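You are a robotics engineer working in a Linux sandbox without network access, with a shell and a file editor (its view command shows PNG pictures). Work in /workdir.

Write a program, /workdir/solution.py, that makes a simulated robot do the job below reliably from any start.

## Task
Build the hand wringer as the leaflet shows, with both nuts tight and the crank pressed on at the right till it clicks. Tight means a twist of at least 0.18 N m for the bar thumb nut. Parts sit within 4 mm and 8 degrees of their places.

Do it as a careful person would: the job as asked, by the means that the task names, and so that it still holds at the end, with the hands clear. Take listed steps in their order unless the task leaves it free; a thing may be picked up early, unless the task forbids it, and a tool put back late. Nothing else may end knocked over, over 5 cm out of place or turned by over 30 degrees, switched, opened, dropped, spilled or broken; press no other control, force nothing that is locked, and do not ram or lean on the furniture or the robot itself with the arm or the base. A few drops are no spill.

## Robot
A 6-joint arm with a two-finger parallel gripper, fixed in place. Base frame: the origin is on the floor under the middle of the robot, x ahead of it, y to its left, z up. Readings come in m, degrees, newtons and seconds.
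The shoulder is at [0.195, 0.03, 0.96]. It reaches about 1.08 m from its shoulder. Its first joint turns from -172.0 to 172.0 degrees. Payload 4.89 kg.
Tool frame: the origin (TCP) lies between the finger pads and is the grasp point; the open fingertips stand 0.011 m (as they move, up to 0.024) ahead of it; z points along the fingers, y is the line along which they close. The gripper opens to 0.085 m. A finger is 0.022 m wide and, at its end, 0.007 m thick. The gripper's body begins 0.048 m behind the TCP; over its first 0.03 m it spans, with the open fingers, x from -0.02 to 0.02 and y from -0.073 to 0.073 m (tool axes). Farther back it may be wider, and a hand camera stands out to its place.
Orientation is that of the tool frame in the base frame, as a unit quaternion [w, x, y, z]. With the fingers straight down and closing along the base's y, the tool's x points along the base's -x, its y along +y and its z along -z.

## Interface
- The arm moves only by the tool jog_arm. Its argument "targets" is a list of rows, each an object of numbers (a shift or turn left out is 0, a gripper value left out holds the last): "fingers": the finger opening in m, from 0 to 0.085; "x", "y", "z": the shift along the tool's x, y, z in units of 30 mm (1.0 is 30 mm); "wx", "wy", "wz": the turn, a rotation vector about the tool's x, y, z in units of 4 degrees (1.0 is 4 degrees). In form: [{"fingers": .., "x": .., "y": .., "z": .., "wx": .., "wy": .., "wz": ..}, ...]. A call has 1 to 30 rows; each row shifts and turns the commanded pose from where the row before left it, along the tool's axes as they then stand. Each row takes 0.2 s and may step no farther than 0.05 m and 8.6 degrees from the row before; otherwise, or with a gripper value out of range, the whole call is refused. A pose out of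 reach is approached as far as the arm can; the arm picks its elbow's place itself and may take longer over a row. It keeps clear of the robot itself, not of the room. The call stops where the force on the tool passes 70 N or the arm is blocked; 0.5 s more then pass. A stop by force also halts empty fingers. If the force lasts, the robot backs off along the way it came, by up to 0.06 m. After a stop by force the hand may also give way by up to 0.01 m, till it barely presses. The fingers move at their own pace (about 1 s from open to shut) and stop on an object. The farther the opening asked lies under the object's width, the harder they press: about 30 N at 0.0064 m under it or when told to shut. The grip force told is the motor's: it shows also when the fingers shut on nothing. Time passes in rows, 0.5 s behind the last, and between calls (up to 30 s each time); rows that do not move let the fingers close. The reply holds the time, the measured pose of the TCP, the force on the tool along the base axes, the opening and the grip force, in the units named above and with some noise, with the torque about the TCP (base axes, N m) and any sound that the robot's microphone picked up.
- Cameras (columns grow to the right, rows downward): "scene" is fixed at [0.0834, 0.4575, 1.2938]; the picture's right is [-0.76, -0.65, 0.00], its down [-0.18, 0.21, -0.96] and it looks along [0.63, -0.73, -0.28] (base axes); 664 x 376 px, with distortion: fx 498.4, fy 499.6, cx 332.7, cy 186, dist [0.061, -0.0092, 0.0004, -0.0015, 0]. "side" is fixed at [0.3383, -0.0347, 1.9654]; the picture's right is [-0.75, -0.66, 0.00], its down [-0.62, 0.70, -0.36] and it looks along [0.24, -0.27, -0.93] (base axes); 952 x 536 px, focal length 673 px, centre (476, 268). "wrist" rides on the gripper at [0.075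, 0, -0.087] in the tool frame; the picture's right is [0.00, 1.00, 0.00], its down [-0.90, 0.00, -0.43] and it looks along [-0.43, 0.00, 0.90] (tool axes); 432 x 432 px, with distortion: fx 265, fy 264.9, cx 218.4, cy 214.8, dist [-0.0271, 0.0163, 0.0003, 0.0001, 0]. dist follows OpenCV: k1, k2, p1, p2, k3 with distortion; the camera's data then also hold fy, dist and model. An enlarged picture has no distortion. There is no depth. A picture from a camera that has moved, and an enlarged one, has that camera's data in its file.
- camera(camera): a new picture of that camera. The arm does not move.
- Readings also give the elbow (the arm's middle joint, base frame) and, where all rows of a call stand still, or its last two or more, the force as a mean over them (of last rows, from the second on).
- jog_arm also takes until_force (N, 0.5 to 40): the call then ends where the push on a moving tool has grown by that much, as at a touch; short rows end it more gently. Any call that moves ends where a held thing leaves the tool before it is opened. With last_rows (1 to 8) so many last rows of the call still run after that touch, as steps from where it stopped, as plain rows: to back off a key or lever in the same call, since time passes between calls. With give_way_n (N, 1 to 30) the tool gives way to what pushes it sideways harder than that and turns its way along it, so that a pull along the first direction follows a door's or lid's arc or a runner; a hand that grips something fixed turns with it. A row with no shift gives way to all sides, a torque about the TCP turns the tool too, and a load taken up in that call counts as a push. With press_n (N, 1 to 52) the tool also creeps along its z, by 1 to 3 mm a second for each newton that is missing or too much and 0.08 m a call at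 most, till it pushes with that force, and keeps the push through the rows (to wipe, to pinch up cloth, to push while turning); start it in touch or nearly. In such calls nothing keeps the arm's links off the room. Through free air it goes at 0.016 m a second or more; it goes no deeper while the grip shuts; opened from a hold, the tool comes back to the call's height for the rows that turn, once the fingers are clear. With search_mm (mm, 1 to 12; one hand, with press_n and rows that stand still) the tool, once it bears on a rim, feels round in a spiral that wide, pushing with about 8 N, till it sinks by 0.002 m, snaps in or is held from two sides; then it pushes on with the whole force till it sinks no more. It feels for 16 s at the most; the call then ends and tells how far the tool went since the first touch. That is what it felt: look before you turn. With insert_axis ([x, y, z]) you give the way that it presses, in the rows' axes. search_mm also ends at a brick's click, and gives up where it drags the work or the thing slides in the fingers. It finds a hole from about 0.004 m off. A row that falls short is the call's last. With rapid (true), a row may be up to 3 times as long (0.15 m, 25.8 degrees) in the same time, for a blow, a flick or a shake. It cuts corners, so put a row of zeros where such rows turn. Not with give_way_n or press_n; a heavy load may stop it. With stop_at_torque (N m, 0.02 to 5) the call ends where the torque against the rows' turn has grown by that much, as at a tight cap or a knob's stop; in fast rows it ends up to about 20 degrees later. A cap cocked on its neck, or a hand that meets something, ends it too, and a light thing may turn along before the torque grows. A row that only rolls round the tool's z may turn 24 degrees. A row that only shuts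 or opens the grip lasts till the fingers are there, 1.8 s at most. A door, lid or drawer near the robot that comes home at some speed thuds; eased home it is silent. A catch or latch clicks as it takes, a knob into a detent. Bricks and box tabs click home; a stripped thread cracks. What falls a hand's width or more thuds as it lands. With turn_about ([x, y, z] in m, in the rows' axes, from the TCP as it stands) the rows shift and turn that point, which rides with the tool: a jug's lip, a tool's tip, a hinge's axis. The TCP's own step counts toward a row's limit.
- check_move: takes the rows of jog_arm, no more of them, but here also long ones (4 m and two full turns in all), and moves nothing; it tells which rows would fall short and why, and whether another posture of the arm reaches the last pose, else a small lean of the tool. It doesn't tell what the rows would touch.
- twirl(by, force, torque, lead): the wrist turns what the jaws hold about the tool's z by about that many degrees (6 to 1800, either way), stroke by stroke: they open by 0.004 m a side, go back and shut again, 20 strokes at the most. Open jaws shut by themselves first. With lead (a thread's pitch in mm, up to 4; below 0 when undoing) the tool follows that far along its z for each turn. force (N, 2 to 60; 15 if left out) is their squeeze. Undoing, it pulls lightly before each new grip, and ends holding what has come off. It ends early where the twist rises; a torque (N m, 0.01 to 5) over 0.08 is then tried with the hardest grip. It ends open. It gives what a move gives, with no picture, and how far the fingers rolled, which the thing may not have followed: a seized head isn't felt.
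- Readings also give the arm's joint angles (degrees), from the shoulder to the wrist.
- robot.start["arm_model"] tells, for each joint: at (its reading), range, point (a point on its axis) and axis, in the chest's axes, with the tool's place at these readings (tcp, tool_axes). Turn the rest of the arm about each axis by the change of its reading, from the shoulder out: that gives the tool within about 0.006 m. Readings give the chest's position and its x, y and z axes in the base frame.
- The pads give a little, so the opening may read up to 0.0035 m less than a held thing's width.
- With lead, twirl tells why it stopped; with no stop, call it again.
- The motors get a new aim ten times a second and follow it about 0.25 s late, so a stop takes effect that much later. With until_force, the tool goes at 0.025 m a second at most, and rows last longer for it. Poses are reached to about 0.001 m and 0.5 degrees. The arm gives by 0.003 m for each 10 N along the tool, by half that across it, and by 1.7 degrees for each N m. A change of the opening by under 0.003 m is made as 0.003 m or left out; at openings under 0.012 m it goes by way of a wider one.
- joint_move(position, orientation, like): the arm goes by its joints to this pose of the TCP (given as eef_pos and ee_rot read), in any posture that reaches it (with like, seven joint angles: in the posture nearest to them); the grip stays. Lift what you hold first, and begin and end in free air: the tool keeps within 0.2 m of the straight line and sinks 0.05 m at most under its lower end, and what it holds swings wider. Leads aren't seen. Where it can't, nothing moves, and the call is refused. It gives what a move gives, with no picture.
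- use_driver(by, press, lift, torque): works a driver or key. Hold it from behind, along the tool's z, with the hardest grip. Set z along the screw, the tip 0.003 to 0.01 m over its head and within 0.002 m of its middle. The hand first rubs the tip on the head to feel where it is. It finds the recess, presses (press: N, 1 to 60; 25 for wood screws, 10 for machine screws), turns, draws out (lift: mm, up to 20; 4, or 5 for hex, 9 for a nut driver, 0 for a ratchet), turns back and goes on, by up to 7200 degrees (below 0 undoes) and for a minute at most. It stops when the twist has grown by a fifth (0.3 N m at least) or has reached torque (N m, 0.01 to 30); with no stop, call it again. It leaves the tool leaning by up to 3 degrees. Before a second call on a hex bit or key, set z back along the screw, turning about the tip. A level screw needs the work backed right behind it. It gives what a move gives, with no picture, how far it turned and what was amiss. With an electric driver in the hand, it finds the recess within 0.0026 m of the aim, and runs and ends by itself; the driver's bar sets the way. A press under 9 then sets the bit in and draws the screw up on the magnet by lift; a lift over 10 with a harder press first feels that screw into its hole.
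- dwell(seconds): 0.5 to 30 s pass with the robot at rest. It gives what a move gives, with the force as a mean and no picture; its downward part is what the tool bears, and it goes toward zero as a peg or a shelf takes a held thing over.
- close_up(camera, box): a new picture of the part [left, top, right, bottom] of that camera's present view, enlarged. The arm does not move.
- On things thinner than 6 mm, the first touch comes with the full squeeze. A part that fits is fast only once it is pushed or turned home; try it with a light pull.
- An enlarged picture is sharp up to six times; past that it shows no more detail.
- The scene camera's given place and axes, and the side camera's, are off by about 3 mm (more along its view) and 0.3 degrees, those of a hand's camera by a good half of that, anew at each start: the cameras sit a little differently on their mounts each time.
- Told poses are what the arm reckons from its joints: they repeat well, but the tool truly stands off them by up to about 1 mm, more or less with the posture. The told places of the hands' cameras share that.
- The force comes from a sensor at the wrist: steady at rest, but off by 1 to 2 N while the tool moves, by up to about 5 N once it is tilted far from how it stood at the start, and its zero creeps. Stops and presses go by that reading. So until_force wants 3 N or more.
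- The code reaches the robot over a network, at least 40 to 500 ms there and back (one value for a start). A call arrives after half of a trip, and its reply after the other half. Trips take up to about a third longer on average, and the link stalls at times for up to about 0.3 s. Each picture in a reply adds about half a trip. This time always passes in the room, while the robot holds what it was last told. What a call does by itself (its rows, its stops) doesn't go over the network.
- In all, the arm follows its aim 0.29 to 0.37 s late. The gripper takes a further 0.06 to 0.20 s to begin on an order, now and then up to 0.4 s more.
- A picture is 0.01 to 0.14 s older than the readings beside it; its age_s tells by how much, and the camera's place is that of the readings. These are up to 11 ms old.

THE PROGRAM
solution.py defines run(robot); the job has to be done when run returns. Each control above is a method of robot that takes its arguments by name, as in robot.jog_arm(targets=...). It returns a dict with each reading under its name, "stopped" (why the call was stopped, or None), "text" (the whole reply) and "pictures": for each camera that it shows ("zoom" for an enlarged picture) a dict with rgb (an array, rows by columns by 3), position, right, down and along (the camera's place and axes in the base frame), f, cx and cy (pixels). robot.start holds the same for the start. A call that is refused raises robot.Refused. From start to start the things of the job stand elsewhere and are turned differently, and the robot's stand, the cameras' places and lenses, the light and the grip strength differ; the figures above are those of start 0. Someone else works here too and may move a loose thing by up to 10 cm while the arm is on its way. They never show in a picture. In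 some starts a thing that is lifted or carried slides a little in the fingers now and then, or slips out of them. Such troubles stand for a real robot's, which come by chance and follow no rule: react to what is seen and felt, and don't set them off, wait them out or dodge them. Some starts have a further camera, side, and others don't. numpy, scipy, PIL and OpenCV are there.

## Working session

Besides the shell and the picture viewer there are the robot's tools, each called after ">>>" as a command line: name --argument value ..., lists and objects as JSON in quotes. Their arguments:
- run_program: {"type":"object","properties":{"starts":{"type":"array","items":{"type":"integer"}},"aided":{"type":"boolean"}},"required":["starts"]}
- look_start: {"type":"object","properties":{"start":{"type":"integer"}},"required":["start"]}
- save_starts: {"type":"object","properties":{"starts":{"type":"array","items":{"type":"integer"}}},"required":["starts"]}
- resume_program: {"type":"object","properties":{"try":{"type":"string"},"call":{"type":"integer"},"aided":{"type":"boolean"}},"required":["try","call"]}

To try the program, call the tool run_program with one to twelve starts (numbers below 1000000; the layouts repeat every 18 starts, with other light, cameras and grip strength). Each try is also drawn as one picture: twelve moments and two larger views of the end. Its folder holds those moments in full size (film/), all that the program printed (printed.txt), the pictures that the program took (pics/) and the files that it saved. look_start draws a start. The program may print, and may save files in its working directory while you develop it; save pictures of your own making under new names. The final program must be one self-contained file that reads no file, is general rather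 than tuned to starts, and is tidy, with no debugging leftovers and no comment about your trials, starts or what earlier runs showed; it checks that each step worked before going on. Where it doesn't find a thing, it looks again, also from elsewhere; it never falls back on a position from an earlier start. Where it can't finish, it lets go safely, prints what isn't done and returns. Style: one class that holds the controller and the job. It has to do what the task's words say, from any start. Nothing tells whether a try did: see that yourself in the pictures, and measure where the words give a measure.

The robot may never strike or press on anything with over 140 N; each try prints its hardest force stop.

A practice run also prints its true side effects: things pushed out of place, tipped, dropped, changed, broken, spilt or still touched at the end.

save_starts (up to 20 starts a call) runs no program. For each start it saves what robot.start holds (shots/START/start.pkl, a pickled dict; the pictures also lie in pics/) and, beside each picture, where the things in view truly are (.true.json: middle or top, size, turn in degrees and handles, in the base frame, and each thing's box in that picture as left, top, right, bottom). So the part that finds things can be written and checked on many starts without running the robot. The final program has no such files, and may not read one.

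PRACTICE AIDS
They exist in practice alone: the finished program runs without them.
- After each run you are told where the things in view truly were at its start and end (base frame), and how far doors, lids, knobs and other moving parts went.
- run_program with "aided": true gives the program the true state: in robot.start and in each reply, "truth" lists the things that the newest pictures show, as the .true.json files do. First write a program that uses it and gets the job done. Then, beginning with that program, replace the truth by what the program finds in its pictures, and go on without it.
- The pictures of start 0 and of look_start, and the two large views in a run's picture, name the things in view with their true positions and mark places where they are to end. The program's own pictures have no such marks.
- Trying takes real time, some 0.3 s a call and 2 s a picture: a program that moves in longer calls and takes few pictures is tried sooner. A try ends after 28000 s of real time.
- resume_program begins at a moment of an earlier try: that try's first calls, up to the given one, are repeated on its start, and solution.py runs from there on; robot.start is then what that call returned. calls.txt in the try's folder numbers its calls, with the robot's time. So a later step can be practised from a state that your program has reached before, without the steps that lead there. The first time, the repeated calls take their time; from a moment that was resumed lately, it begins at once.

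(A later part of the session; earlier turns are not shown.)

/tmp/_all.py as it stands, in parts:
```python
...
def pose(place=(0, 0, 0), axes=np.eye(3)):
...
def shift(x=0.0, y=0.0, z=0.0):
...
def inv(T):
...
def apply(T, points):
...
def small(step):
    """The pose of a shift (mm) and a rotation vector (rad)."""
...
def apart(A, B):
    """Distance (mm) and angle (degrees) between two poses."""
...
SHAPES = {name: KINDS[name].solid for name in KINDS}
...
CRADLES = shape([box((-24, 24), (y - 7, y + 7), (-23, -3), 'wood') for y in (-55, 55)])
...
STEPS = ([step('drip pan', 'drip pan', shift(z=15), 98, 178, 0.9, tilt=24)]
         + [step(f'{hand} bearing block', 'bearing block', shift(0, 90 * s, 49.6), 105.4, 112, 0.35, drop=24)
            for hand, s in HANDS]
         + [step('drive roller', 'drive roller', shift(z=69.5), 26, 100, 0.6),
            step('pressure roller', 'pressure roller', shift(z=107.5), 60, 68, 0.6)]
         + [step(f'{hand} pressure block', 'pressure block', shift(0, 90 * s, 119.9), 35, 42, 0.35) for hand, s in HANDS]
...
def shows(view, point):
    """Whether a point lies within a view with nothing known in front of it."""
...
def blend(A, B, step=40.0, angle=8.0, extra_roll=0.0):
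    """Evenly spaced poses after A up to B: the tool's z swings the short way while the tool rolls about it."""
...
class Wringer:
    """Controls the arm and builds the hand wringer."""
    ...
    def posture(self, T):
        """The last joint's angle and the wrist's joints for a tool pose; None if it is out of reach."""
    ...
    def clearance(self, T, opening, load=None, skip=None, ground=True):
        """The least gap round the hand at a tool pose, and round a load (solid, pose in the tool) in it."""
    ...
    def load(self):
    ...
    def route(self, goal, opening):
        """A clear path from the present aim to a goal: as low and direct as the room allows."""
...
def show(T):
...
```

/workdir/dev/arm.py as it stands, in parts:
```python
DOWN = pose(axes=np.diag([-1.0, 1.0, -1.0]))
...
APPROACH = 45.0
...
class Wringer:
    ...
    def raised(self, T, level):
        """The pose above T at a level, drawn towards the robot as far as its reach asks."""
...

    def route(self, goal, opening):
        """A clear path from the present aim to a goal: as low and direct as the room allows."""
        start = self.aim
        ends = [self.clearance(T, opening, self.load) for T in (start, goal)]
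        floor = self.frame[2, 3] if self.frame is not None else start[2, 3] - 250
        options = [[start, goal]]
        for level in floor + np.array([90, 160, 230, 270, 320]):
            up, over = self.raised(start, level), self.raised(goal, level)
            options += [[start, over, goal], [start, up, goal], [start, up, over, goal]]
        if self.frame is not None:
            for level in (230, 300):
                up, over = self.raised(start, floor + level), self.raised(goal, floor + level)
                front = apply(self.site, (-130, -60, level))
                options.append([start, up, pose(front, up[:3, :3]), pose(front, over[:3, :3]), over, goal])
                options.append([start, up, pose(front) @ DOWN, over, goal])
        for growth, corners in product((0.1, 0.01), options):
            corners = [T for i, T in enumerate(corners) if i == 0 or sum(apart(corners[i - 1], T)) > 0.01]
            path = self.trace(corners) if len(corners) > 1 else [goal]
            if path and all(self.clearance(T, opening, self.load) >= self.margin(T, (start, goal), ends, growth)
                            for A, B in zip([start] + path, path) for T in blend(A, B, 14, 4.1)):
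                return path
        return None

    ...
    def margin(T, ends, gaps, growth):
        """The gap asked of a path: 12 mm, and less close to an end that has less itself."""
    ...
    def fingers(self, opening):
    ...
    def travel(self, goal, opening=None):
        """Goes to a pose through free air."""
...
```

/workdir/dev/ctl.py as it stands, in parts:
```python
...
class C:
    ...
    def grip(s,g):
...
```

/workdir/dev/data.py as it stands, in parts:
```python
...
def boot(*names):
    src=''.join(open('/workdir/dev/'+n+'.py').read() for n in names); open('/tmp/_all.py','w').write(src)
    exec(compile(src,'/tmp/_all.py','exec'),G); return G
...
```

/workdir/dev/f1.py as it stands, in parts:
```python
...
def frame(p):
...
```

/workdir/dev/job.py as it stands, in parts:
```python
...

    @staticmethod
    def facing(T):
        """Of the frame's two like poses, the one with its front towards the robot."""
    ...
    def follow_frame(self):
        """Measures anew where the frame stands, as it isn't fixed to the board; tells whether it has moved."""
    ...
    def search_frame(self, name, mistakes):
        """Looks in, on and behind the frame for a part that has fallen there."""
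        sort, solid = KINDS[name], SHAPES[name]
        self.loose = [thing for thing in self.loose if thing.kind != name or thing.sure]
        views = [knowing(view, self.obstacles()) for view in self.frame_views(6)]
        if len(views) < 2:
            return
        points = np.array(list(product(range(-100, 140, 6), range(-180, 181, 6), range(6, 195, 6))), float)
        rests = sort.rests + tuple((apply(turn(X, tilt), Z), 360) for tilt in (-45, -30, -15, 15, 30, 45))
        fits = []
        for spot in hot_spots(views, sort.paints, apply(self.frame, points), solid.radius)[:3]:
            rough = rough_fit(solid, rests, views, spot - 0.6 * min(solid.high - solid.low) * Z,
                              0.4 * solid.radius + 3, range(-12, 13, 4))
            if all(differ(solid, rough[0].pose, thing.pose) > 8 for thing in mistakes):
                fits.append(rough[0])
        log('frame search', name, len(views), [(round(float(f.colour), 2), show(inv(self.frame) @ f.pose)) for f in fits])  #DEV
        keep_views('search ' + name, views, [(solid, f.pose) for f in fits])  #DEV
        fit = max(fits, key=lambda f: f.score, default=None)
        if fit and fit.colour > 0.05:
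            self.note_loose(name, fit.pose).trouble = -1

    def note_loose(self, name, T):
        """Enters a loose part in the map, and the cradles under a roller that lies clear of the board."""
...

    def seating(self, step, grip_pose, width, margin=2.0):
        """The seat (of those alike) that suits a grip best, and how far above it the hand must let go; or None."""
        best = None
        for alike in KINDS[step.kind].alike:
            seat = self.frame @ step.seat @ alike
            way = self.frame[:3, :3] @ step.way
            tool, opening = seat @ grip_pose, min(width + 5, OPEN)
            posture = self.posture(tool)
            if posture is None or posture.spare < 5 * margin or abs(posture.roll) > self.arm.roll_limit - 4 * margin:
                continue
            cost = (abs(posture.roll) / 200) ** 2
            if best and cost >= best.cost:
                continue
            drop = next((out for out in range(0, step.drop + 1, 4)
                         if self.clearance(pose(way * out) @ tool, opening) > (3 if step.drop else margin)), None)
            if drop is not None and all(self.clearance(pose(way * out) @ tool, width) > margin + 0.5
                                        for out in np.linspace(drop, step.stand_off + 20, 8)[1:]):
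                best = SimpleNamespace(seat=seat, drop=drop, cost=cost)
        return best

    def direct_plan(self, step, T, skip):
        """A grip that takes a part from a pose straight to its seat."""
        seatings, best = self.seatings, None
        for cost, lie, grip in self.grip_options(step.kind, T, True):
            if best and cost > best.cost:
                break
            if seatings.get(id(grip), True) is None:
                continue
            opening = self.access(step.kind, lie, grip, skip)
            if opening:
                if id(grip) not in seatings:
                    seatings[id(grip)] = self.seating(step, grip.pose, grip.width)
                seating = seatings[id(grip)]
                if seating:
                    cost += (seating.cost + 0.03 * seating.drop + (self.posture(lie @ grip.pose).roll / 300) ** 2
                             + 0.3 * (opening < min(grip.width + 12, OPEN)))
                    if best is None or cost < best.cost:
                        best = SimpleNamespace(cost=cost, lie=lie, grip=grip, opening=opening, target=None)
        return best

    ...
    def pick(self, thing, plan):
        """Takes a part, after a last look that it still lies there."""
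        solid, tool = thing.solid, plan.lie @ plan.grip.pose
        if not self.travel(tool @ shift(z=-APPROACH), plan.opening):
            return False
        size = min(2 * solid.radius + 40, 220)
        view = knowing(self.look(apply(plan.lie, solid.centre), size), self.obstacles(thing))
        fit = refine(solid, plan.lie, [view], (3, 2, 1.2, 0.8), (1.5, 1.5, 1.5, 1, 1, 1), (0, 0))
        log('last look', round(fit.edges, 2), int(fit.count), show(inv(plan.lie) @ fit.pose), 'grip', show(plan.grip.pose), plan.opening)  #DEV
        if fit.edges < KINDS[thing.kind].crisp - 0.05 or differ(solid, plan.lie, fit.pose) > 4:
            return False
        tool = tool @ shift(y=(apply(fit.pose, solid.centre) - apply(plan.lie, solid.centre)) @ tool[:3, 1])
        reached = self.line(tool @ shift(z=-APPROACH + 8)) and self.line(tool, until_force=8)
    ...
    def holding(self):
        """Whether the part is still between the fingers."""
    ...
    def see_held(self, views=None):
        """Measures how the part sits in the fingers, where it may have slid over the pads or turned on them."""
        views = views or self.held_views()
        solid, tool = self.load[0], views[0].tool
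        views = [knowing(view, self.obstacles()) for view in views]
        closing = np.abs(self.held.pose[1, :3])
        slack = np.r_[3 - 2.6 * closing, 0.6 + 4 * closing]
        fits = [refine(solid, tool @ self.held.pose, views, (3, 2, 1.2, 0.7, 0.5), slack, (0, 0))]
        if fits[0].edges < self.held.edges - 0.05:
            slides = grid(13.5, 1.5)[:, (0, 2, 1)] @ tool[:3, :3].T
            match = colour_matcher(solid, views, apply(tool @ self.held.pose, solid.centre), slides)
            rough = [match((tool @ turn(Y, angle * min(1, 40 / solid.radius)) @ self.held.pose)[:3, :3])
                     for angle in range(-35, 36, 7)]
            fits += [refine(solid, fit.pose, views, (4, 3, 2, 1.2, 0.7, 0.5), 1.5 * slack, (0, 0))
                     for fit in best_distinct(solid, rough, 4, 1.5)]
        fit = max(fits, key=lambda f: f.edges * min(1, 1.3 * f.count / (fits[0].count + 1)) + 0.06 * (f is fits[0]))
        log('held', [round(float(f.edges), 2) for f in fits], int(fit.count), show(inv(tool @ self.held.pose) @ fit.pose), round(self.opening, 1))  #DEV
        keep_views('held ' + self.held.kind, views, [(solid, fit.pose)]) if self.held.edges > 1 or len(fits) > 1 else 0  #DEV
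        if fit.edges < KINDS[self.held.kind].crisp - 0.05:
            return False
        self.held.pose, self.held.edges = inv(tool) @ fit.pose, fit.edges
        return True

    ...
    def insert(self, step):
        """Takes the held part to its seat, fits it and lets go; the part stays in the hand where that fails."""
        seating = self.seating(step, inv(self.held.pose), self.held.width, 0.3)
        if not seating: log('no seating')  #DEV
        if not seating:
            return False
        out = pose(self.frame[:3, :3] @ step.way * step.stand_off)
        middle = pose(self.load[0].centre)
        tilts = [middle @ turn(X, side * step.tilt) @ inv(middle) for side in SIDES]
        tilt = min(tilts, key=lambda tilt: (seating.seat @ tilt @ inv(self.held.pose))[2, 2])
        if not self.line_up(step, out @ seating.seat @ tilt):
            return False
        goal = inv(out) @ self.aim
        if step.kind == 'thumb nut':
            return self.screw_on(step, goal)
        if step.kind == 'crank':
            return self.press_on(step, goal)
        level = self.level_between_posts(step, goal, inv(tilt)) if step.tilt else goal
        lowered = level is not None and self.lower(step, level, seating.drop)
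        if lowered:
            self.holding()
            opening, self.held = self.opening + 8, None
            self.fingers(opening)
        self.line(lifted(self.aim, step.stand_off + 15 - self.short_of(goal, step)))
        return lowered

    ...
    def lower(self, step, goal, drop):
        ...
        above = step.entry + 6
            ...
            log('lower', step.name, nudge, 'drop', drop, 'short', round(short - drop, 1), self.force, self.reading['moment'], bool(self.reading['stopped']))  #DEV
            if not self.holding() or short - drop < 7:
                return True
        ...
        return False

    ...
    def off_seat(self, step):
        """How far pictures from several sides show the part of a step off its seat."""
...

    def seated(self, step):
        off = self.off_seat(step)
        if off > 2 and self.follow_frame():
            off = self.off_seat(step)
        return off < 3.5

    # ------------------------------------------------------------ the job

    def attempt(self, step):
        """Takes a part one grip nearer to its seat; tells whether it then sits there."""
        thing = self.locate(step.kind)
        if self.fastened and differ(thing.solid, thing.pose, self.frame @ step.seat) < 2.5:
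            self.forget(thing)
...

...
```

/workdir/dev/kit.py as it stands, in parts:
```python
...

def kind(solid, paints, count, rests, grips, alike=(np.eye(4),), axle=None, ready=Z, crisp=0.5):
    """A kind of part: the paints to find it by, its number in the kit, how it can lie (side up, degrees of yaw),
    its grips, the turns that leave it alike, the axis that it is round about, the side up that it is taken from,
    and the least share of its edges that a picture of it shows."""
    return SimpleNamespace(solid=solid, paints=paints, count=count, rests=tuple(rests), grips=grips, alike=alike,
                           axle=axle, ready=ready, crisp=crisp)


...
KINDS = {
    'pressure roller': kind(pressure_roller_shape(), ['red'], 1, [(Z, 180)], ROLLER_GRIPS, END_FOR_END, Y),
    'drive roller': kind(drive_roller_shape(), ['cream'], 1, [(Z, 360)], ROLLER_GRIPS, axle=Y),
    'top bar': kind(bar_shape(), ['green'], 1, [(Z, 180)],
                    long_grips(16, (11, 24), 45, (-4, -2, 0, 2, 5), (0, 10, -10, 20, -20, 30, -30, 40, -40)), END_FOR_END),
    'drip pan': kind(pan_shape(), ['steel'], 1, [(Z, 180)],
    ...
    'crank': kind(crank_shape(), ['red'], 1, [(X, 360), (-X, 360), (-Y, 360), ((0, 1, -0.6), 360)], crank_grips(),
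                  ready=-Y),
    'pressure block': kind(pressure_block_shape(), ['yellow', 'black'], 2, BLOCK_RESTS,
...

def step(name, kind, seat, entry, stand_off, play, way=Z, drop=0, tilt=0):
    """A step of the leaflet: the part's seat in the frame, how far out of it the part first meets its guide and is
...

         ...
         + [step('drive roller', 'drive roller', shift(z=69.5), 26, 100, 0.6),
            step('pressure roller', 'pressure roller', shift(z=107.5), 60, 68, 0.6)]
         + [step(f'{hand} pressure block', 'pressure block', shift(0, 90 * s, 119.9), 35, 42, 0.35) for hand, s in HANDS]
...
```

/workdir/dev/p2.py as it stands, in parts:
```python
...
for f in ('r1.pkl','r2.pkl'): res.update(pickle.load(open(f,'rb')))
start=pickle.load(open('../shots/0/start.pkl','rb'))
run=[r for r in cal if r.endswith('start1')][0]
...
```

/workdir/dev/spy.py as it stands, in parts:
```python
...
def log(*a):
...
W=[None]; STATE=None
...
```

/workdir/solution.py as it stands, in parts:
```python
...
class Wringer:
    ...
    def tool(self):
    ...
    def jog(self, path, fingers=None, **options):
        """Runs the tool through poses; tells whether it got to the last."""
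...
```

>>> run_program --starts '[50]' --aided true

```text
start 50: the program ran to its end; ended at 518 s after 324 calls; force stops 0; side effects: none; picture: runs/016_start50/film.png
truly, at the start (base frame, m): drip pan middle [0.345, -0.3, 0.901], turned -87.0 degrees; bearing block middle [0.309, -0.115, 0.905], turned 153.0 degrees; pressure block middle [0.451, -0.135, 0.909], turned 105.0 degrees; bearing block middle [0.4, -0.14, 0.905], turned 6.0 degrees; pressure block middle [0.557, -0.131, 0.909], turned -54.0 degrees; drive roller middle [0.44, 0.02, 0.915], turned -90.0 degrees; pressure roller middle [0.44, -0.06, 0.915], turned -90.0 degrees; top bar middle [0.423, -0.721, 0.905], turned -176.0 degrees; bar thumb nut middle [0.477, -0.628, 0.899], turned -102.0 degrees; bar thumb nut middle [0.615, -0.621, 0.887], turned 29.0 degrees; wringer crank middle [0.356, -0.512, 0.917], turned -75.0 degrees; hand wringer leaflet middle [0.7, -0.12, 1.013], turned -90.0 degrees; wringer frame middle [0.5, -0.3, 0.98], turned -90.0 degrees; spray bottle trigger middle [0.978, 0.072, 1.105], turned to -0.0 degrees (shut 0.0, open 20.0); sealer time dial middle [0.876, 0.18, 0.907], turned to 0.0 degrees (shut 0.0, open 180.0)
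truly, at the end (base frame, m): drip pan middle [0.345, -0.3, 0.901], turned -87.0 degrees; bearing block middle [0.309, -0.115, 0.905], turned 153.0 degrees; pressure block middle [0.451, -0.135, 0.909], turned 105.0 degrees; bearing block middle [0.4, -0.14, 0.905], turned 6.0 degrees; pressure block middle [0.557, -0.131, 0.909], turned -54.0 degrees; drive roller middle [0.44, 0.02, 0.915], turned -90.0 degrees; pressure roller middle [0.44, -0.06, 0.915], turned -90.0 degrees; top bar middle [0.423, -0.721, 0.905], turned -176.0 degrees; bar thumb nut middle [0.477, -0.628, 0.899], turned -102.0 degrees; bar thumb nut middle [0.615, -0.621, 0.887], turned 29.0 degrees; wringer crank middle [0.356, -0.512, 0.917], turned -75.0 degrees; hand wringer leaflet middle [0.7, -0.12, 1.013], turned -90.0 degrees; wringer frame middle [0.5, -0.3, 0.98], turned -90.0 degrees; ink pad middle [0.878, -0.338, 0.888], turned -90.0 degrees; peg tray middle [0.93, -0.1, 0.895], turned -90.0 degrees; hand wringer work board middle [0.44, -0.33, 0.896], turned -90.0 degrees
truly, parts that move: spray bottle trigger turns from 0 (shut) to 20 (open) degrees: -0 at the start, -0 to -0 on the way, -0 at the end; sealer time dial turns from 0 (shut) to 180 (open) degrees: 0 at the start, 0 to 0 on the way, 0 at the end; counter zero key slides from 0 (shut) to 3 (open) mm: -0 at the start, -0 to -0 on the way, -0 at the end; token counter switch turns from 0 (shut) to 40 (open) degrees: -0 at the start, -0 to -0 on the way, -0 at the end
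```

```bash
cd /workdir; python - <<'E'
import pickle,numpy as np
np.set_printoptions(precision=1,suppress=True,linewidth=200)
o=pickle.load(open('runs/016_start50/lags.pkl','rb'))
for mode in range(4):
    L=np.array([l for t,m,l in o if m==mode])
    print('mode',mode,'rms lateral',np.round(np.sqrt((L[:,:,:2]**2).sum(2).mean(0)),2).tolist(),'diff to settle',np.round(np.sqrt(((L[:,:,:2]-L[:,:1,:2])**2).sum(2).mean(0)),2).tolist(),'max',np.abs(L[:,1:,:2]).max().round(2))
for t in (0,30,45,15):
    for mode in (0,1):
        for tt,m,l in [x for x in o if x[0]==t and x[1]==mode][:3]: print(t,mode,' '.join(str(v) for v in l))
E
```

```text
mode 0 rms lateral [0.65, 0.61, 0.67, 0.62] diff to settle [0.0, 0.28, 0.33, 0.41] max 0.97
mode 1 rms lateral [0.72, 0.74, 0.72, 0.7] diff to settle [0.0, 0.27, 0.23, 0.21] max 1.55
mode 2 rms lateral [1.99, 2.15, 2.35, 2.59] diff to settle [0.0, 0.41, 0.58, 0.87] max 6.14
mode 3 rms lateral [3.95, 4.02, 4.03, 4.04] diff to settle [0.0, 0.34, 0.26, 0.29] max 7.21
0 0 [-0.3 -0.2 -0.1] [-0.3 -0.   0.6] [-0.2 -0.2  0.5] [-0.3 -0.2  0.7]
0 0 [ 0.  -0.7  0.5] [-0.3 -0.4  1.3] [-0.2 -0.7  1.5] [ 0.  -0.5  1.2]
0 0 [-0.3 -0.8  1.6] [-0.2 -0.5  1.7] [ 0.1 -0.6  2.4] [-0.1 -0.3  1.9]
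0 1 [-0.4 -0.5  3.1] [-0.4 -0.2  3. ] [-0.1 -0.4  3.4] [-0.4 -0.3  3. ]
0 1 [-0.1  0.1  3.4] [-0.   0.1  2.9] [ 0.3 -0.1  3. ] [-0.  -0.   2.8]
0 1 [-0.4 -0.6  3.7] [-0.3 -0.3  3. ] [-0.2 -0.5  3. ] [-0.2 -0.4  3.3]
30 0 [-0.1  1.  -0.1] [-0.   0.9  0. ] [-0.2  0.8  0.3] [ 0.3  0.2 -0.1]
30 0 [ 0.3  0.8 -0.2] [0.1 0.9 0.1] [0.1 0.7 0. ] [0.3 0.9 0. ]
30 0 [ 0.2  0.5 -0.3] [ 0.4  0.8 -0.3] [ 0.3  0.6 -0.2] [ 0.3  0.7 -0.2]
30 1 [ 0.9  0.4 -0.3] [ 1.   0.3 -0.4] [ 1.2  0.6 -0.6] [ 1.1  0.6 -0.8]
30 1 [ 1.4  0.5 -0.5] [ 1.5  0.5 -0.5] [ 1.4  0.4 -0.7] [ 1.2  0.6 -0.7]
30 1 [ 1.1 -0.  -0.4] [ 1.3 -0.2 -0.6] [ 1.2 -0.  -0.6] [ 1.1 -0.  -0.8]
45 0 [-0.8  0.3 -0.1] [-0.4  0.3  0.1] [-0.5  0.2  0.1] [-0.4  0.4  0.2]
45 0 [-0.6 -0.2  0.3] [-0.6 -0.3 -0.2] [-0.6  0.2 -0. ] [-0.5  0.  -0.2]
45 0 [-0.2  0.3  0.2] [-0.2  0.3 -0.6] [-0.4  0.5 -0.7] [-0.2  0.3 -0.3]
45 1 [-0.2  0.6 -0.8] [-0.   0.7 -1. ] [-0.2  0.7 -1.1] [-0.   0.8 -1.4]
45 1 [-0.4  0.3 -1.2] [-0.5  0.4 -1.6] [-0.6  0.6 -1.1] [-0.3  0.2 -1. ]
45 1 [-0.7  0.4 -0.8] [-0.9  0.6 -1.1] [-0.8  0.4 -1.2] [-1.   0.5 -0.9]
15 0 [-0.6 -0.1 -0.5] [-0.5  0.  -0.9] [-0.8 -0.3 -0.8] [-0.7 -0.2 -0.8]
15 0 [-0.5  0.1 -0.8] [-0.6 -0.  -0.7] [-0.4 -0.  -0. ] [-0.3  0.1 -0.3]
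15 0 [ 0.   0.2 -0.2] [-0.1  0.1 -0.5] [-0.1  0.1  0.3] [ 0.1  0.1 -0.2]
15 1 [ 0.3 -0.  -0.2] [ 0.3 -0.1  0. ] [ 0.3 -0.1 -0.4] [ 0.4 -0.   0.1]
15 1 [ 0.1 -0.4  0.1] [ 0.2 -0.5 -0.2] [ 0.  -0.4 -0.3] [ 0.1 -0.5  0.1]
15 1 [-0.2 -0.2  0.1] [-0.1 -0.3 -0.3] [-0.2 -0.3 -0.3] [ 0.  -0.2 -0.3]
```

```bash
cd /workdir/dev; cat vv.py; ls ../runs/015_start50/*.pkl | grep -E 'v(121|08[0-9]|407|404)' ; python vv.py 3 1.3 ../runs/015_start50/v121_*right*.pkl ../runs/015_start50/v407_*.pkl ../runs/015_start50/v404_*.pkl
```

```text
from data import *
globals().update(boot('geo','parts','kit','vision'))
S=dict(SHAPES,frame=FRAME,cradles=CRADLES)
def reload(f):
    d=pickle.load(open(f,'rb')); v=loadv(f); v.eye=d['eye']; v.items=[(S[k],T) for k,T in d['items']]; v.others=[(S[k],T) for k,T in d['others']]; v.kinds=[k for k,T in d['items']]; return v
if __name__=='__main__':
    cols,sc=int(sys.argv[1]),float(sys.argv[2]); ims=[]
    for f in sys.argv[3:]:
        v=reload(f); hand=[(hand_shape(round(v.opening)),v.tool)]
        im=draw(v,[],sc)
        for i,it in enumerate(v.items):
            hid=hand+[o for o in v.others+v.items if not (o[0] is it[0] and np.linalg.norm(o[1][:3,3]-it[1][:3,3])<8)]
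            l=outline(it[0],inv(v.eye)@it[1],v,[(s,inv(v.eye)@P) for s,P in hid],spacing=3/sc)
            for p in l.pixels:
                q=np.round((p+0.5)*sc-0.5).astype(int); im[q[1]:q[1]+1,q[0]:q[0]+1]=((255,255,0),(255,0,255))[i%2]
        cv2.putText(im,v.name,(2,11),0,0.4,(0,0,255),1); ims.append(im)
    tile('/workdir/my/a.png',ims,cols)
../runs/015_start50/v082_11_left_bearing_block.pkl
../runs/015_start50/v121_16_right_bearing_block.pkl
../runs/015_start50/v404_47_held_crank.pkl
../runs/015_start50/v407_48_held_crank.pkl
```

View /workdir/my/a.png

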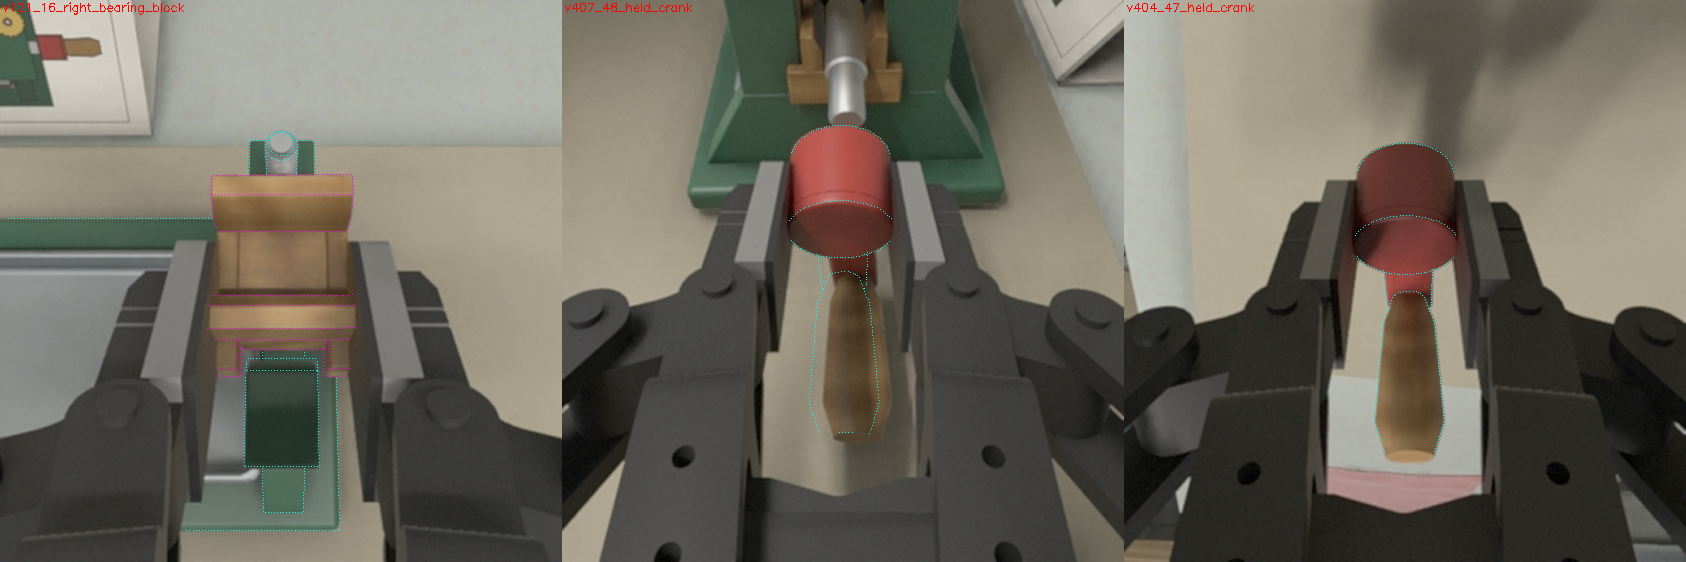

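```bash
cd /workdir/dev; export OMP_NUM_THREADS=1; ls ../runs/015_start37/state*; cat > r1.py <<'E'
from data import *
globals().update(boot('geo','parts','kit','vision','arm','job','spy'))
start=pickle.load(open('../shots/0/start.pkl','rb'))
def world(f):
    w=Wringer(SimpleNamespace(start=start)); d=pickle.load(open(f,'rb'))
    d['loose']=[SimpleNamespace(solid=SHAPES[t['kind']] if t['kind'] else CRADLES,**t) for t in d['loose']]
    d['built']=STEPS[:len(d['built'])]; vars(w).update(d); return w
def P(s):
    v=np.array([float(x) for x in s.replace('/',' ').split()]); v[3:]=np.radians(v[3:]); return small(v)
if __name__=='__main__':
    w=world(sys.argv[1]); A,B=w.frame@P(sys.argv[2]),w.frame@P(sys.argv[3]); w.aim=A
    print(w.posture(A).roll,w.posture(B).roll,w.posture(A).spare,w.posture(B).spare)
    tr=w.trace
    def trace(c):
        p=tr(c)
        cl=[(round(float(w.clearance(T,85)),1),show(inv(w.frame)@T)) for a,b in zip([A]+p,p) for T in blend(a,b,14,4.1)] if p else None
        print(len(c),[round((inv(w.frame)@T)[2,3]) for T in c],min(cl) if cl else None); return p
    w.trace=trace; print(w.route(B,85) is not None)
E
python r1.py $(ls ../runs/015_start37/state19*.pkl | head -1) "34.5 -213.3 159.4 / -98.8 135.0 12.9" "69.7 -157.9 77.0 / 8.9 -164.9 1.1" | head -24
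```

```text
../runs/015_start37/state125.pkl
../runs/015_start37/state14.pkl
../runs/015_start37/state159.pkl
../runs/015_start37/state193.pkl
../runs/015_start37/state230.pkl
../runs/015_start37/state291.pkl
../runs/015_start37/state322.pkl
../runs/015_start37/state358.pkl
../runs/015_start37/state415.pkl
../runs/015_start37/state62.pkl
../runs/015_start37/state96.pkl
-125.97364313894109 -46.245095401033716 17.0981436425144 30.25881272810193
2 [159, 77] (5.0, '(64.4 -166.2 89.4 / 23.6 -166.6 -3.7)')
3 [159, 90, 77] (5.1, '(64.4 -166.2 100.5 / 23.6 -166.6 -3.7)')
2 [159, 77] (5.0, '(64.4 -166.2 89.4 / 23.6 -166.6 -3.7)')
3 [159, 90, 77] (5.1, '(64.4 -166.2 100.5 / 23.6 -166.6 -3.7)')
3 [159, 160, 77] (1.4, '(52.1 -149.9 160.0 / 13.7 -165.6 -0.6)')
3 [159, 160, 77] (5.0, '(64.4 -166.2 89.5 / 23.6 -166.6 -3.7)')
4 [159, 160, 160, 77] (1.4, '(52.1 -149.9 160.1 / 13.7 -165.6 -0.6)')
3 [159, 230, 77] (-4.9, '(43.2 -139.7 158.6 / 8.9 -164.9 1.1)')
3 [159, 230, 77] (0.4, '(56.4 -163.9 107.6 / 28.6 -167.0 -5.2)')
4 [159, 230, 230, 77] (-4.9, '(43.2 -139.7 158.6 / 8.9 -164.9 1.1)')
3 [159, 270, 77] (-5.1, '(44.0 -140.2 152.0 / 8.9 -164.9 1.1)')
3 [159, 270, 77] (-1.0, '(57.4 -160.5 105.9 / 23.6 -166.6 -3.7)')
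4 [159, 270, 270, 77] (-5.1, '(44.0 -140.2 152.0 / 8.9 -164.9 1.1)')
3 [159, 320, 77] (-7.0, '(41.4 -138.4 146.4 / 8.9 -164.9 1.1)')
3 [159, 320, 77] (-2.9, '(47.1 -156.3 125.6 / 28.6 -167.0 -5.2)')
4 [159, 320, 320, 77] (-7.0, '(41.4 -138.4 146.4 / 8.9 -164.9 1.1)')
6 [159, 230, 230, 230, 230, 77] (-4.9, '(43.2 -139.7 158.6 / 8.9 -164.9 1.1)')
5 [159, 230, 230, 230, 77] (-4.9, '(43.2 -139.7 158.6 / 8.9 -164.9 1.1)')
6 [159, 300, 300, 300, 300, 77] (-6.4, '(42.1 -138.9 151.3 / 8.9 -164.9 1.1)')
5 [159, 300, 300, 300, 77] (-6.4, '(42.1 -138.9 151.3 / 8.9 -164.9 1.1)')
2 [159, 77] (5.0, '(64.4 -166.2 89.4 / 23.6 -166.6 -3.7)')
3 [159, 90, 77] (5.1, '(64.4 -166.2 100.5 / 23.6 -166.6 -3.7)')
2 [159, 77] (5.0, '(64.4 -166.2 89.4 / 23.6 -166.6 -3.7)')
```

```bash
cd /workdir/dev; export OMP_NUM_THREADS=1; rm -rf ../dev_bak2; cp -r . ../dev_bak2; python - <<'E'
def sub(f,old,new):
    s=open(f).read(); assert s.count(old)==1,(f,s.count(old),old[:60]); open(f,'w').write(s.replace(old,new))
s=open('arm.py').read()
old=s[s.index('    def route(self'):s.index('    @staticmethod\n    def margin')]
sub('arm.py',old,'''    def ways(self, start, goal):
        """The corners of some ways between two poses, the lowest and most direct first."""
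        floor = self.frame[2, 3] if self.frame is not None else start[2, 3] - 250
        yield [start, goal]
        for level in floor + np.array([90, 160, 230, 270, 320]):
            up, over = self.raised(start, level), self.raised(goal, level)
            yield from ([start, over, goal], [start, up, goal], [start, up, over, goal])
        for level in (230, 300) if self.frame is not None else ():
            up, over = self.raised(start, floor + level), self.raised(goal, floor + level)
            front = apply(self.site, (-130, -60, level))
            yield [start, up, pose(front, up[:3, :3]), pose(front, over[:3, :3]), over, goal]
            yield [start, up, pose(front) @ DOWN, over, goal]

    def route(self, goal, opening):
        """A clear path from the present aim to a goal, with a step aside at one end where that is hemmed in."""
        start = self.aim
        ends = [self.clearance(T, opening, self.load) for T in (start, goal)]
        if ends[1] == -np.inf:
            return None
        asides = [pose(60 * side + 30 * Z) for side in (-X, Y, -Y, X)]
        legs = [(start, goal)] + [(start, A @ goal) for A in asides] + [(A @ start, goal) for A in asides]
        for growth, leg in product((0.1, 0.01), legs):
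            for corners in self.ways(*leg):
                corners = [start, *corners, goal]
                corners = [T for i, T in enumerate(corners) if i == 0 or sum(apart(corners[i - 1], T)) > 0.01]
                path = self.trace(corners) if len(corners) > 1 else [goal]
                if path and all(self.clearance(T, opening, self.load) >= self.margin(T, (start, goal), ends, growth)
                                for A, B in zip([start] + path, path) for T in blend(A, B, 14, 4.1)):
                    return path
        return None

''')
sub('job.py','''        if not self.travel(tool @ shift(z=-APPROACH), plan.opening):
            return False''','''        self.fingers(plan.opening)
        if not self.travel(tool @ shift(z=-APPROACH)):
            return False''')
# seating: skip the part itself, like room
sub('job.py','def seating(self, step, grip_pose, width, margin=2.0):','def seating(self, step, grip_pose, width, margin, skip=None):')
sub('job.py','''            drop = next((out for out in range(0, step.drop + 1, 4)
                         if self.clearance(pose(way * out) @ tool, opening) > (3 if step.drop else margin)), None)
            if drop is not None and all(self.clearance(pose(way * out) @ tool, width) > margin + 0.5
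                                        for out in np.linspace(drop, step.stand_off + 20, 8)[1:]):
                best = SimpleNamespace(seat=seat, drop=drop, cost=cost)''','''            for drop in range(0, step.drop + 1, 4):
                room = self.clearance(pose(way * drop) @ tool, opening, skip=skip)
                if room > (3 if step.drop else margin):
                    break
            else:
                continue
            if all(self.clearance(pose(way * out) @ tool, width, skip=skip) > margin + 0.5
                   for out in np.linspace(drop, step.stand_off + 20, 8)[1:]):
                best = SimpleNamespace(seat=seat, drop=drop, cost=cost + 0.03 * drop + 0.15 * max(4.5 - room, 0))''')
sub('job.py','self.seating(step, grip.pose, grip.width)','self.seating(step, grip.pose, grip.width, 2.0, skip)')
sub('job.py','''                    cost += (seating.cost + 0.03 * seating.drop + (self.posture(lie @ grip.pose).roll / 300) ** 2''','''                    cost += (seating.cost + (self.posture(lie @ grip.pose).roll / 300) ** 2''')
sub('job.py','self.held.width, 0.3)','self.held.width, -0.7)')
sub('job.py',"posture.spare < 5 * margin or abs(posture.roll) > self.arm.roll_limit - 4 * margin","posture.spare < 5 * margin or abs(posture.roll) > self.arm.roll_limit - 4 * margin")
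# crank spin
sub('job.py','''        slack = np.r_[3 - 2.6 * closing, 0.6 + 4 * closing]
''','''        slack = np.r_[3 - 2.6 * closing, 0.6 + 4 * closing] + KINDS[self.held.kind].wobble
''')
sub('kit.py','axle=None, ready=Z, crisp=0.5):','axle=None, ready=Z, crisp=0.5, wobble=0):')
sub('kit.py','''    and the least share of its edges that a picture of it shows."""''','''    the least share of its edges that a picture of it shows, and how far more than others it may move in a grip."""''')
sub('kit.py','axle=axle, ready=ready, crisp=crisp)','axle=axle, ready=ready, crisp=crisp, wobble=wobble)')
sub('kit.py','ready=-Y),','ready=-Y, wobble=(1.2, 0, 0, 0, 4, 0)),')
sub('job.py','if not self.holding() or short - drop < 7:','if not self.holding() or short - drop < 3.8:')
E
python r1.py $(ls ../runs/015_start37/state19*.pkl | head -1) "34.5 -213.3 159.4 / -98.8 135.0 12.9" "69.7 -157.9 77.0 / 8.9 -164.9 1.1" | tail -3;  python p1.py 1,20,22,28,30,32,35 all | grep -E 'start|crank|drip|NONE|block' | cut -c1-220
```

```text
5 [159, 160, 160, 107, 77] (-0.3, '(57.2 -138.3 160.1 / 43.8 -167.4 -9.1)')
4 [159, 230, 107, 77] (14.2, '(69.7 -137.9 87.0 / 8.9 -164.9 1.1)')
True
/workdir/runs/006_start1
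   drip pan 2.2s sl0 c0.8 o85 tip[0,23,6] drop0 z[ 0. -0. -1.] x[-0.  1. -0.]
   crank 8.3s sl44 c1.3 o32 tip[2,-34,-48] -> [-162. -249.    0.] sl45; sl55 c0.5 o38 tip[0,-11,-5] drop0 z[-0.    0.57 -0.82] x[-0.   0.8  0.6]
/workdir/runs/007_start20
   drip pan 2.2s sl0 c0.8 o85 tip[0,23,6] drop0 z[-0. -0. -1.] x[-0.  1. -0.]
   crank 0.8s sl44 c1.2 o32 tip[1,-29,-48] -> [-148. -224.    0.] sl45; sl15 c0.4 o38 tip[0,-5,-2] drop0 z[-0.    0.97 -0.26] x[0.  0.3 1. ]
/workdir/runs/007_start22
   drip pan 1.9s sl0 c0.8 o85 tip[0,23,6] drop0 z[-0. -0. -1.] x[-0.  1. -0.]
   crank 21.6s sl5 c0.3 o32 tip[-6,-39,-48] -> [-169. -263.   12.] sl0; sl45 c0.4 o32 tip[-2,-30,-48] -> [-162. -249.    0.] sl45; sl60 c0.5 o38 tip[0,-11,-5] drop0 z[-0.    0.5  -0.87] x[-0.   0.9  0.5]
/workdir/runs/007_start28
   drip pan 1.6s sl1 c0.8 o85 tip[0,-23,6] drop0 z[-0.  0. -1.] x[-0.  1.  0.]
   crank 8.2s sl29 c1.1 o32 tip[0,-32,-48] -> [-154. -262.    0.] sl60; sl55 c0.5 o38 tip[0,-11,-5] drop0 z[-0.    0.58 -0.82] x[-0.   0.8  0.6]
/workdir/runs/007_start30
   drip pan 1.4s sl1 c0.8 o85 tip[0,-23,6] drop0 z[-0. -0. -1.] x[-0.  1. -0.]
   crank 15.6s sl5 c0.4 o32 tip[-4,-36,-48] -> [-173. -252.   12.] sl0; sl30 c0.4 o32 tip[-3,-34,-48] -> [-154. -262.   -0.] sl60; sl55 c0.5 o38 tip[0,-11,-5] drop0 z[-0.    0.57 -0.82] x[0.  0.8 0.6]
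/workdir/runs/007_start32
   drip pan 1.6s sl0 c0.8 o85 tip[0,23,6] drop0 z[ 0.  0. -1.] x[-0.  1.  0.]
   crank 1.1s sl20 c0.5 o38 tip[0,-5,-8] drop0 z[-0.    0.94 -0.34] x[-0.   0.3  0.9]
/workdir/runs/007_start35
   drip pan 1.8s sl0 c0.8 o85 tip[0,23,6] drop0 z[-0.  0. -1.] x[0. 1. 0.]
   crank 4.3s sl43 c1.3 o32 tip[2,-34,-48] -> [-132. -266.    0.] sl45; sl35 c0.6 o38 tip[0,-9,-5] drop0 z[ 0.    0.82 -0.57] x[-0.  -0.6 -0.8]
```

```bash
cd /workdir/dev_bak2; export OMP_NUM_THREADS=1; grep -n "workdir/dev" data.py; sed -i 's#/workdir/dev/#/workdir/dev_bak2/#' data.py; python p1.py 1,20,22,28,30,32,35 all | grep -E 'crank' | cut -c1-220; cd ..; grep -h -A3 '===== crank' runs/01[45]*/log.txt >/dev/null; for d in runs/015*; do sed -n '/===== crank/,$p' $d/log.txt | grep 'last look' | tail -1 | sed 's/.*grip//'; done
```

```text
4:    src=''.join(open('/workdir/dev/'+n+'.py').read() for n in names); open('/tmp/_all.py','w').write(src)
   crank 7.4s sl44 c1.3 o32 tip[2,-34,-48] -> [-162. -249.    0.] sl45; sl55 c0.5 o38 tip[0,-11,-5] drop0 z[-0.    0.57 -0.82] x[-0.   0.8  0.6]
   crank 0.7s sl44 c1.2 o32 tip[1,-29,-48] -> [-148. -224.    0.] sl45; sl15 c0.4 o38 tip[0,-5,-2] drop0 z[-0.    0.97 -0.26] x[0.  0.3 1. ]
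   crank 19.2s sl5 c0.3 o32 tip[-6,-39,-48] -> [-169. -263.   12.] sl0; sl45 c0.4 o32 tip[-2,-30,-48] -> [-162. -249.    0.] sl45; sl60 c0.5 o38 tip[0,-11,-5] drop0 z[-0.    0.5  -0.87] x[-0.   0.9  0.5]
   crank 8.1s sl29 c1.1 o32 tip[0,-32,-48] -> [-154. -262.    0.] sl60; sl55 c0.5 o38 tip[0,-11,-5] drop0 z[-0.    0.58 -0.82] x[-0.   0.8  0.6]
   crank 12.4s sl5 c0.4 o32 tip[-4,-36,-48] -> [-173. -252.   12.] sl0; sl30 c0.4 o32 tip[-3,-34,-48] -> [-154. -262.   -0.] sl60; sl55 c0.5 o38 tip[0,-11,-5] drop0 z[-0.    0.57 -0.82] x[0.  0.8 0.6]
   crank 0.8s sl20 c0.5 o38 tip[0,-5,-8] drop0 z[-0.    0.94 -0.34] x[-0.   0.3  0.9]
   crank 3.8s sl43 c1.3 o32 tip[2,-34,-48] -> [-132. -266.    0.] sl45; sl35 c0.6 o38 tip[0,-9,-5] drop0 z[ 0.    0.82 -0.57] x[-0.  -0.6 -0.8]
 (0.0 -21.7 16.8 / -113.4 -113.4 -25.1) 38
 (0.0 -24.4 14.6 / -107.3 -107.3 -33.8) 38
 (0.0 -27.8 4.6 / -80.2 -80.2 -61.5) 38
 (0.0 -24.4 14.6 / -107.3 -107.3 -33.8) 38
 (0.0 -28.4 3.3 / -83.7 -83.7 -58.6) 38
```

```bash
cd /workdir/dev; export OMP_NUM_THREADS=1; cat > ed.py <<'E'
def sub(f,old,new):
    s=open(f).read(); assert s.count(old)==1,(f,s.count(old),old[:60]); open(f,'w').write(s.replace(old,new))
def cut(f,a,b,new):
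    s=open(f).read(); i=s.index(a); j=s.index(b,i); open(f,'w').write(s[:i]+new+s[j:])
E
python - <<'E'
from ed import *
cut('job.py','    def seated(self','    # ------------------------------------------------------------ the job','''    def seated(self, step):
        """Whether the part of a step sits right; if not, it is entered in the map as the next to be taken."""
        off = self.off_seat(step)
        if off > min(2, step.tolerance) and self.follow_frame():
            off = self.off_seat(step)
        if off > step.tolerance:
            self.note_loose(step.kind, self.frame @ step.seat).trouble = -3
        return off <= step.tolerance

''')
sub('job.py','self.frame @ step.seat) < 2.5:','self.frame @ step.seat) < step.tolerance:')
sub('job.py','self.note_loose(name, fit.pose).trouble = -1','self.note_loose(name, fit.pose).trouble = -3')
cut('kit.py','def step(name','HANDS =','''def step(name, kind, seat, entry, stand_off, play, way=Z, drop=0, tilt=0, tolerance=2.8):
    """A step of the leaflet: the part's seat in the frame, how far out of it the part first meets its guide and is
    lined up, how closely, the way out, how far it may slide down by itself, its tilt to pass between the posts,
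    and how far off its seat it may end."""
    return SimpleNamespace(name=name, kind=kind, seat=seat, entry=entry, stand_off=stand_off, play=play, way=way,
                           drop=drop, tilt=tilt, tolerance=tolerance)


''')
sub('kit.py','shift(z=107.5), 60, 68, 0.6)','shift(z=107.5), 60, 68, 0.45, tolerance=1.5)')
open('spy.py','a').write('''
DROP=0
def sabotage(w):
    travel=w.travel; done=set(); rng=np.random.default_rng(int(np.asarray(w.robot.start['pictures']['wrist']['rgb']).sum()))
    def t(goal,opening=None):
        key=len(w.built)
        if w.held and key not in done:
            done.add(key); path=w.route(goal,w.opening)
            if path and rng.random()<(DROP if np.isscalar(DROP) else DROP[key]):
                fine=[T for A,B in zip([w.aim]+path,path) for T in blend(A,B,14,4.1)]
                n=rng.integers(0,len(fine))+1
                w.jog(fine[:n][::-2][::-1]); log('DROPPED',w.held.kind,f'{n}/{len(fine)}',show(inv(w.frame)@w.tool@w.held.pose))
                w.fingers(w.opening+6); w.fingers(0)
                return False
        return travel(goal,opening)
    w.travel=t
''')
sub('spy.py','    W[0]=w\n','    W[0]=w\n    if np.any(DROP): sabotage(w)\n')
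E
./build.sh; echo "DROP=[.6,.5,.5,.6,.6,.5,.5,.6,.5,.5,.7]" >> ../solution.py
```

```text
ok 1.7 {'pressure roller': 140, 'drive roller': 140, 'top bar': 756, 'drip pan': 616, 'crank': 5536, 'pressure block': 3772, 'bearing block': 3764, 'thumb nut': 3960}
```

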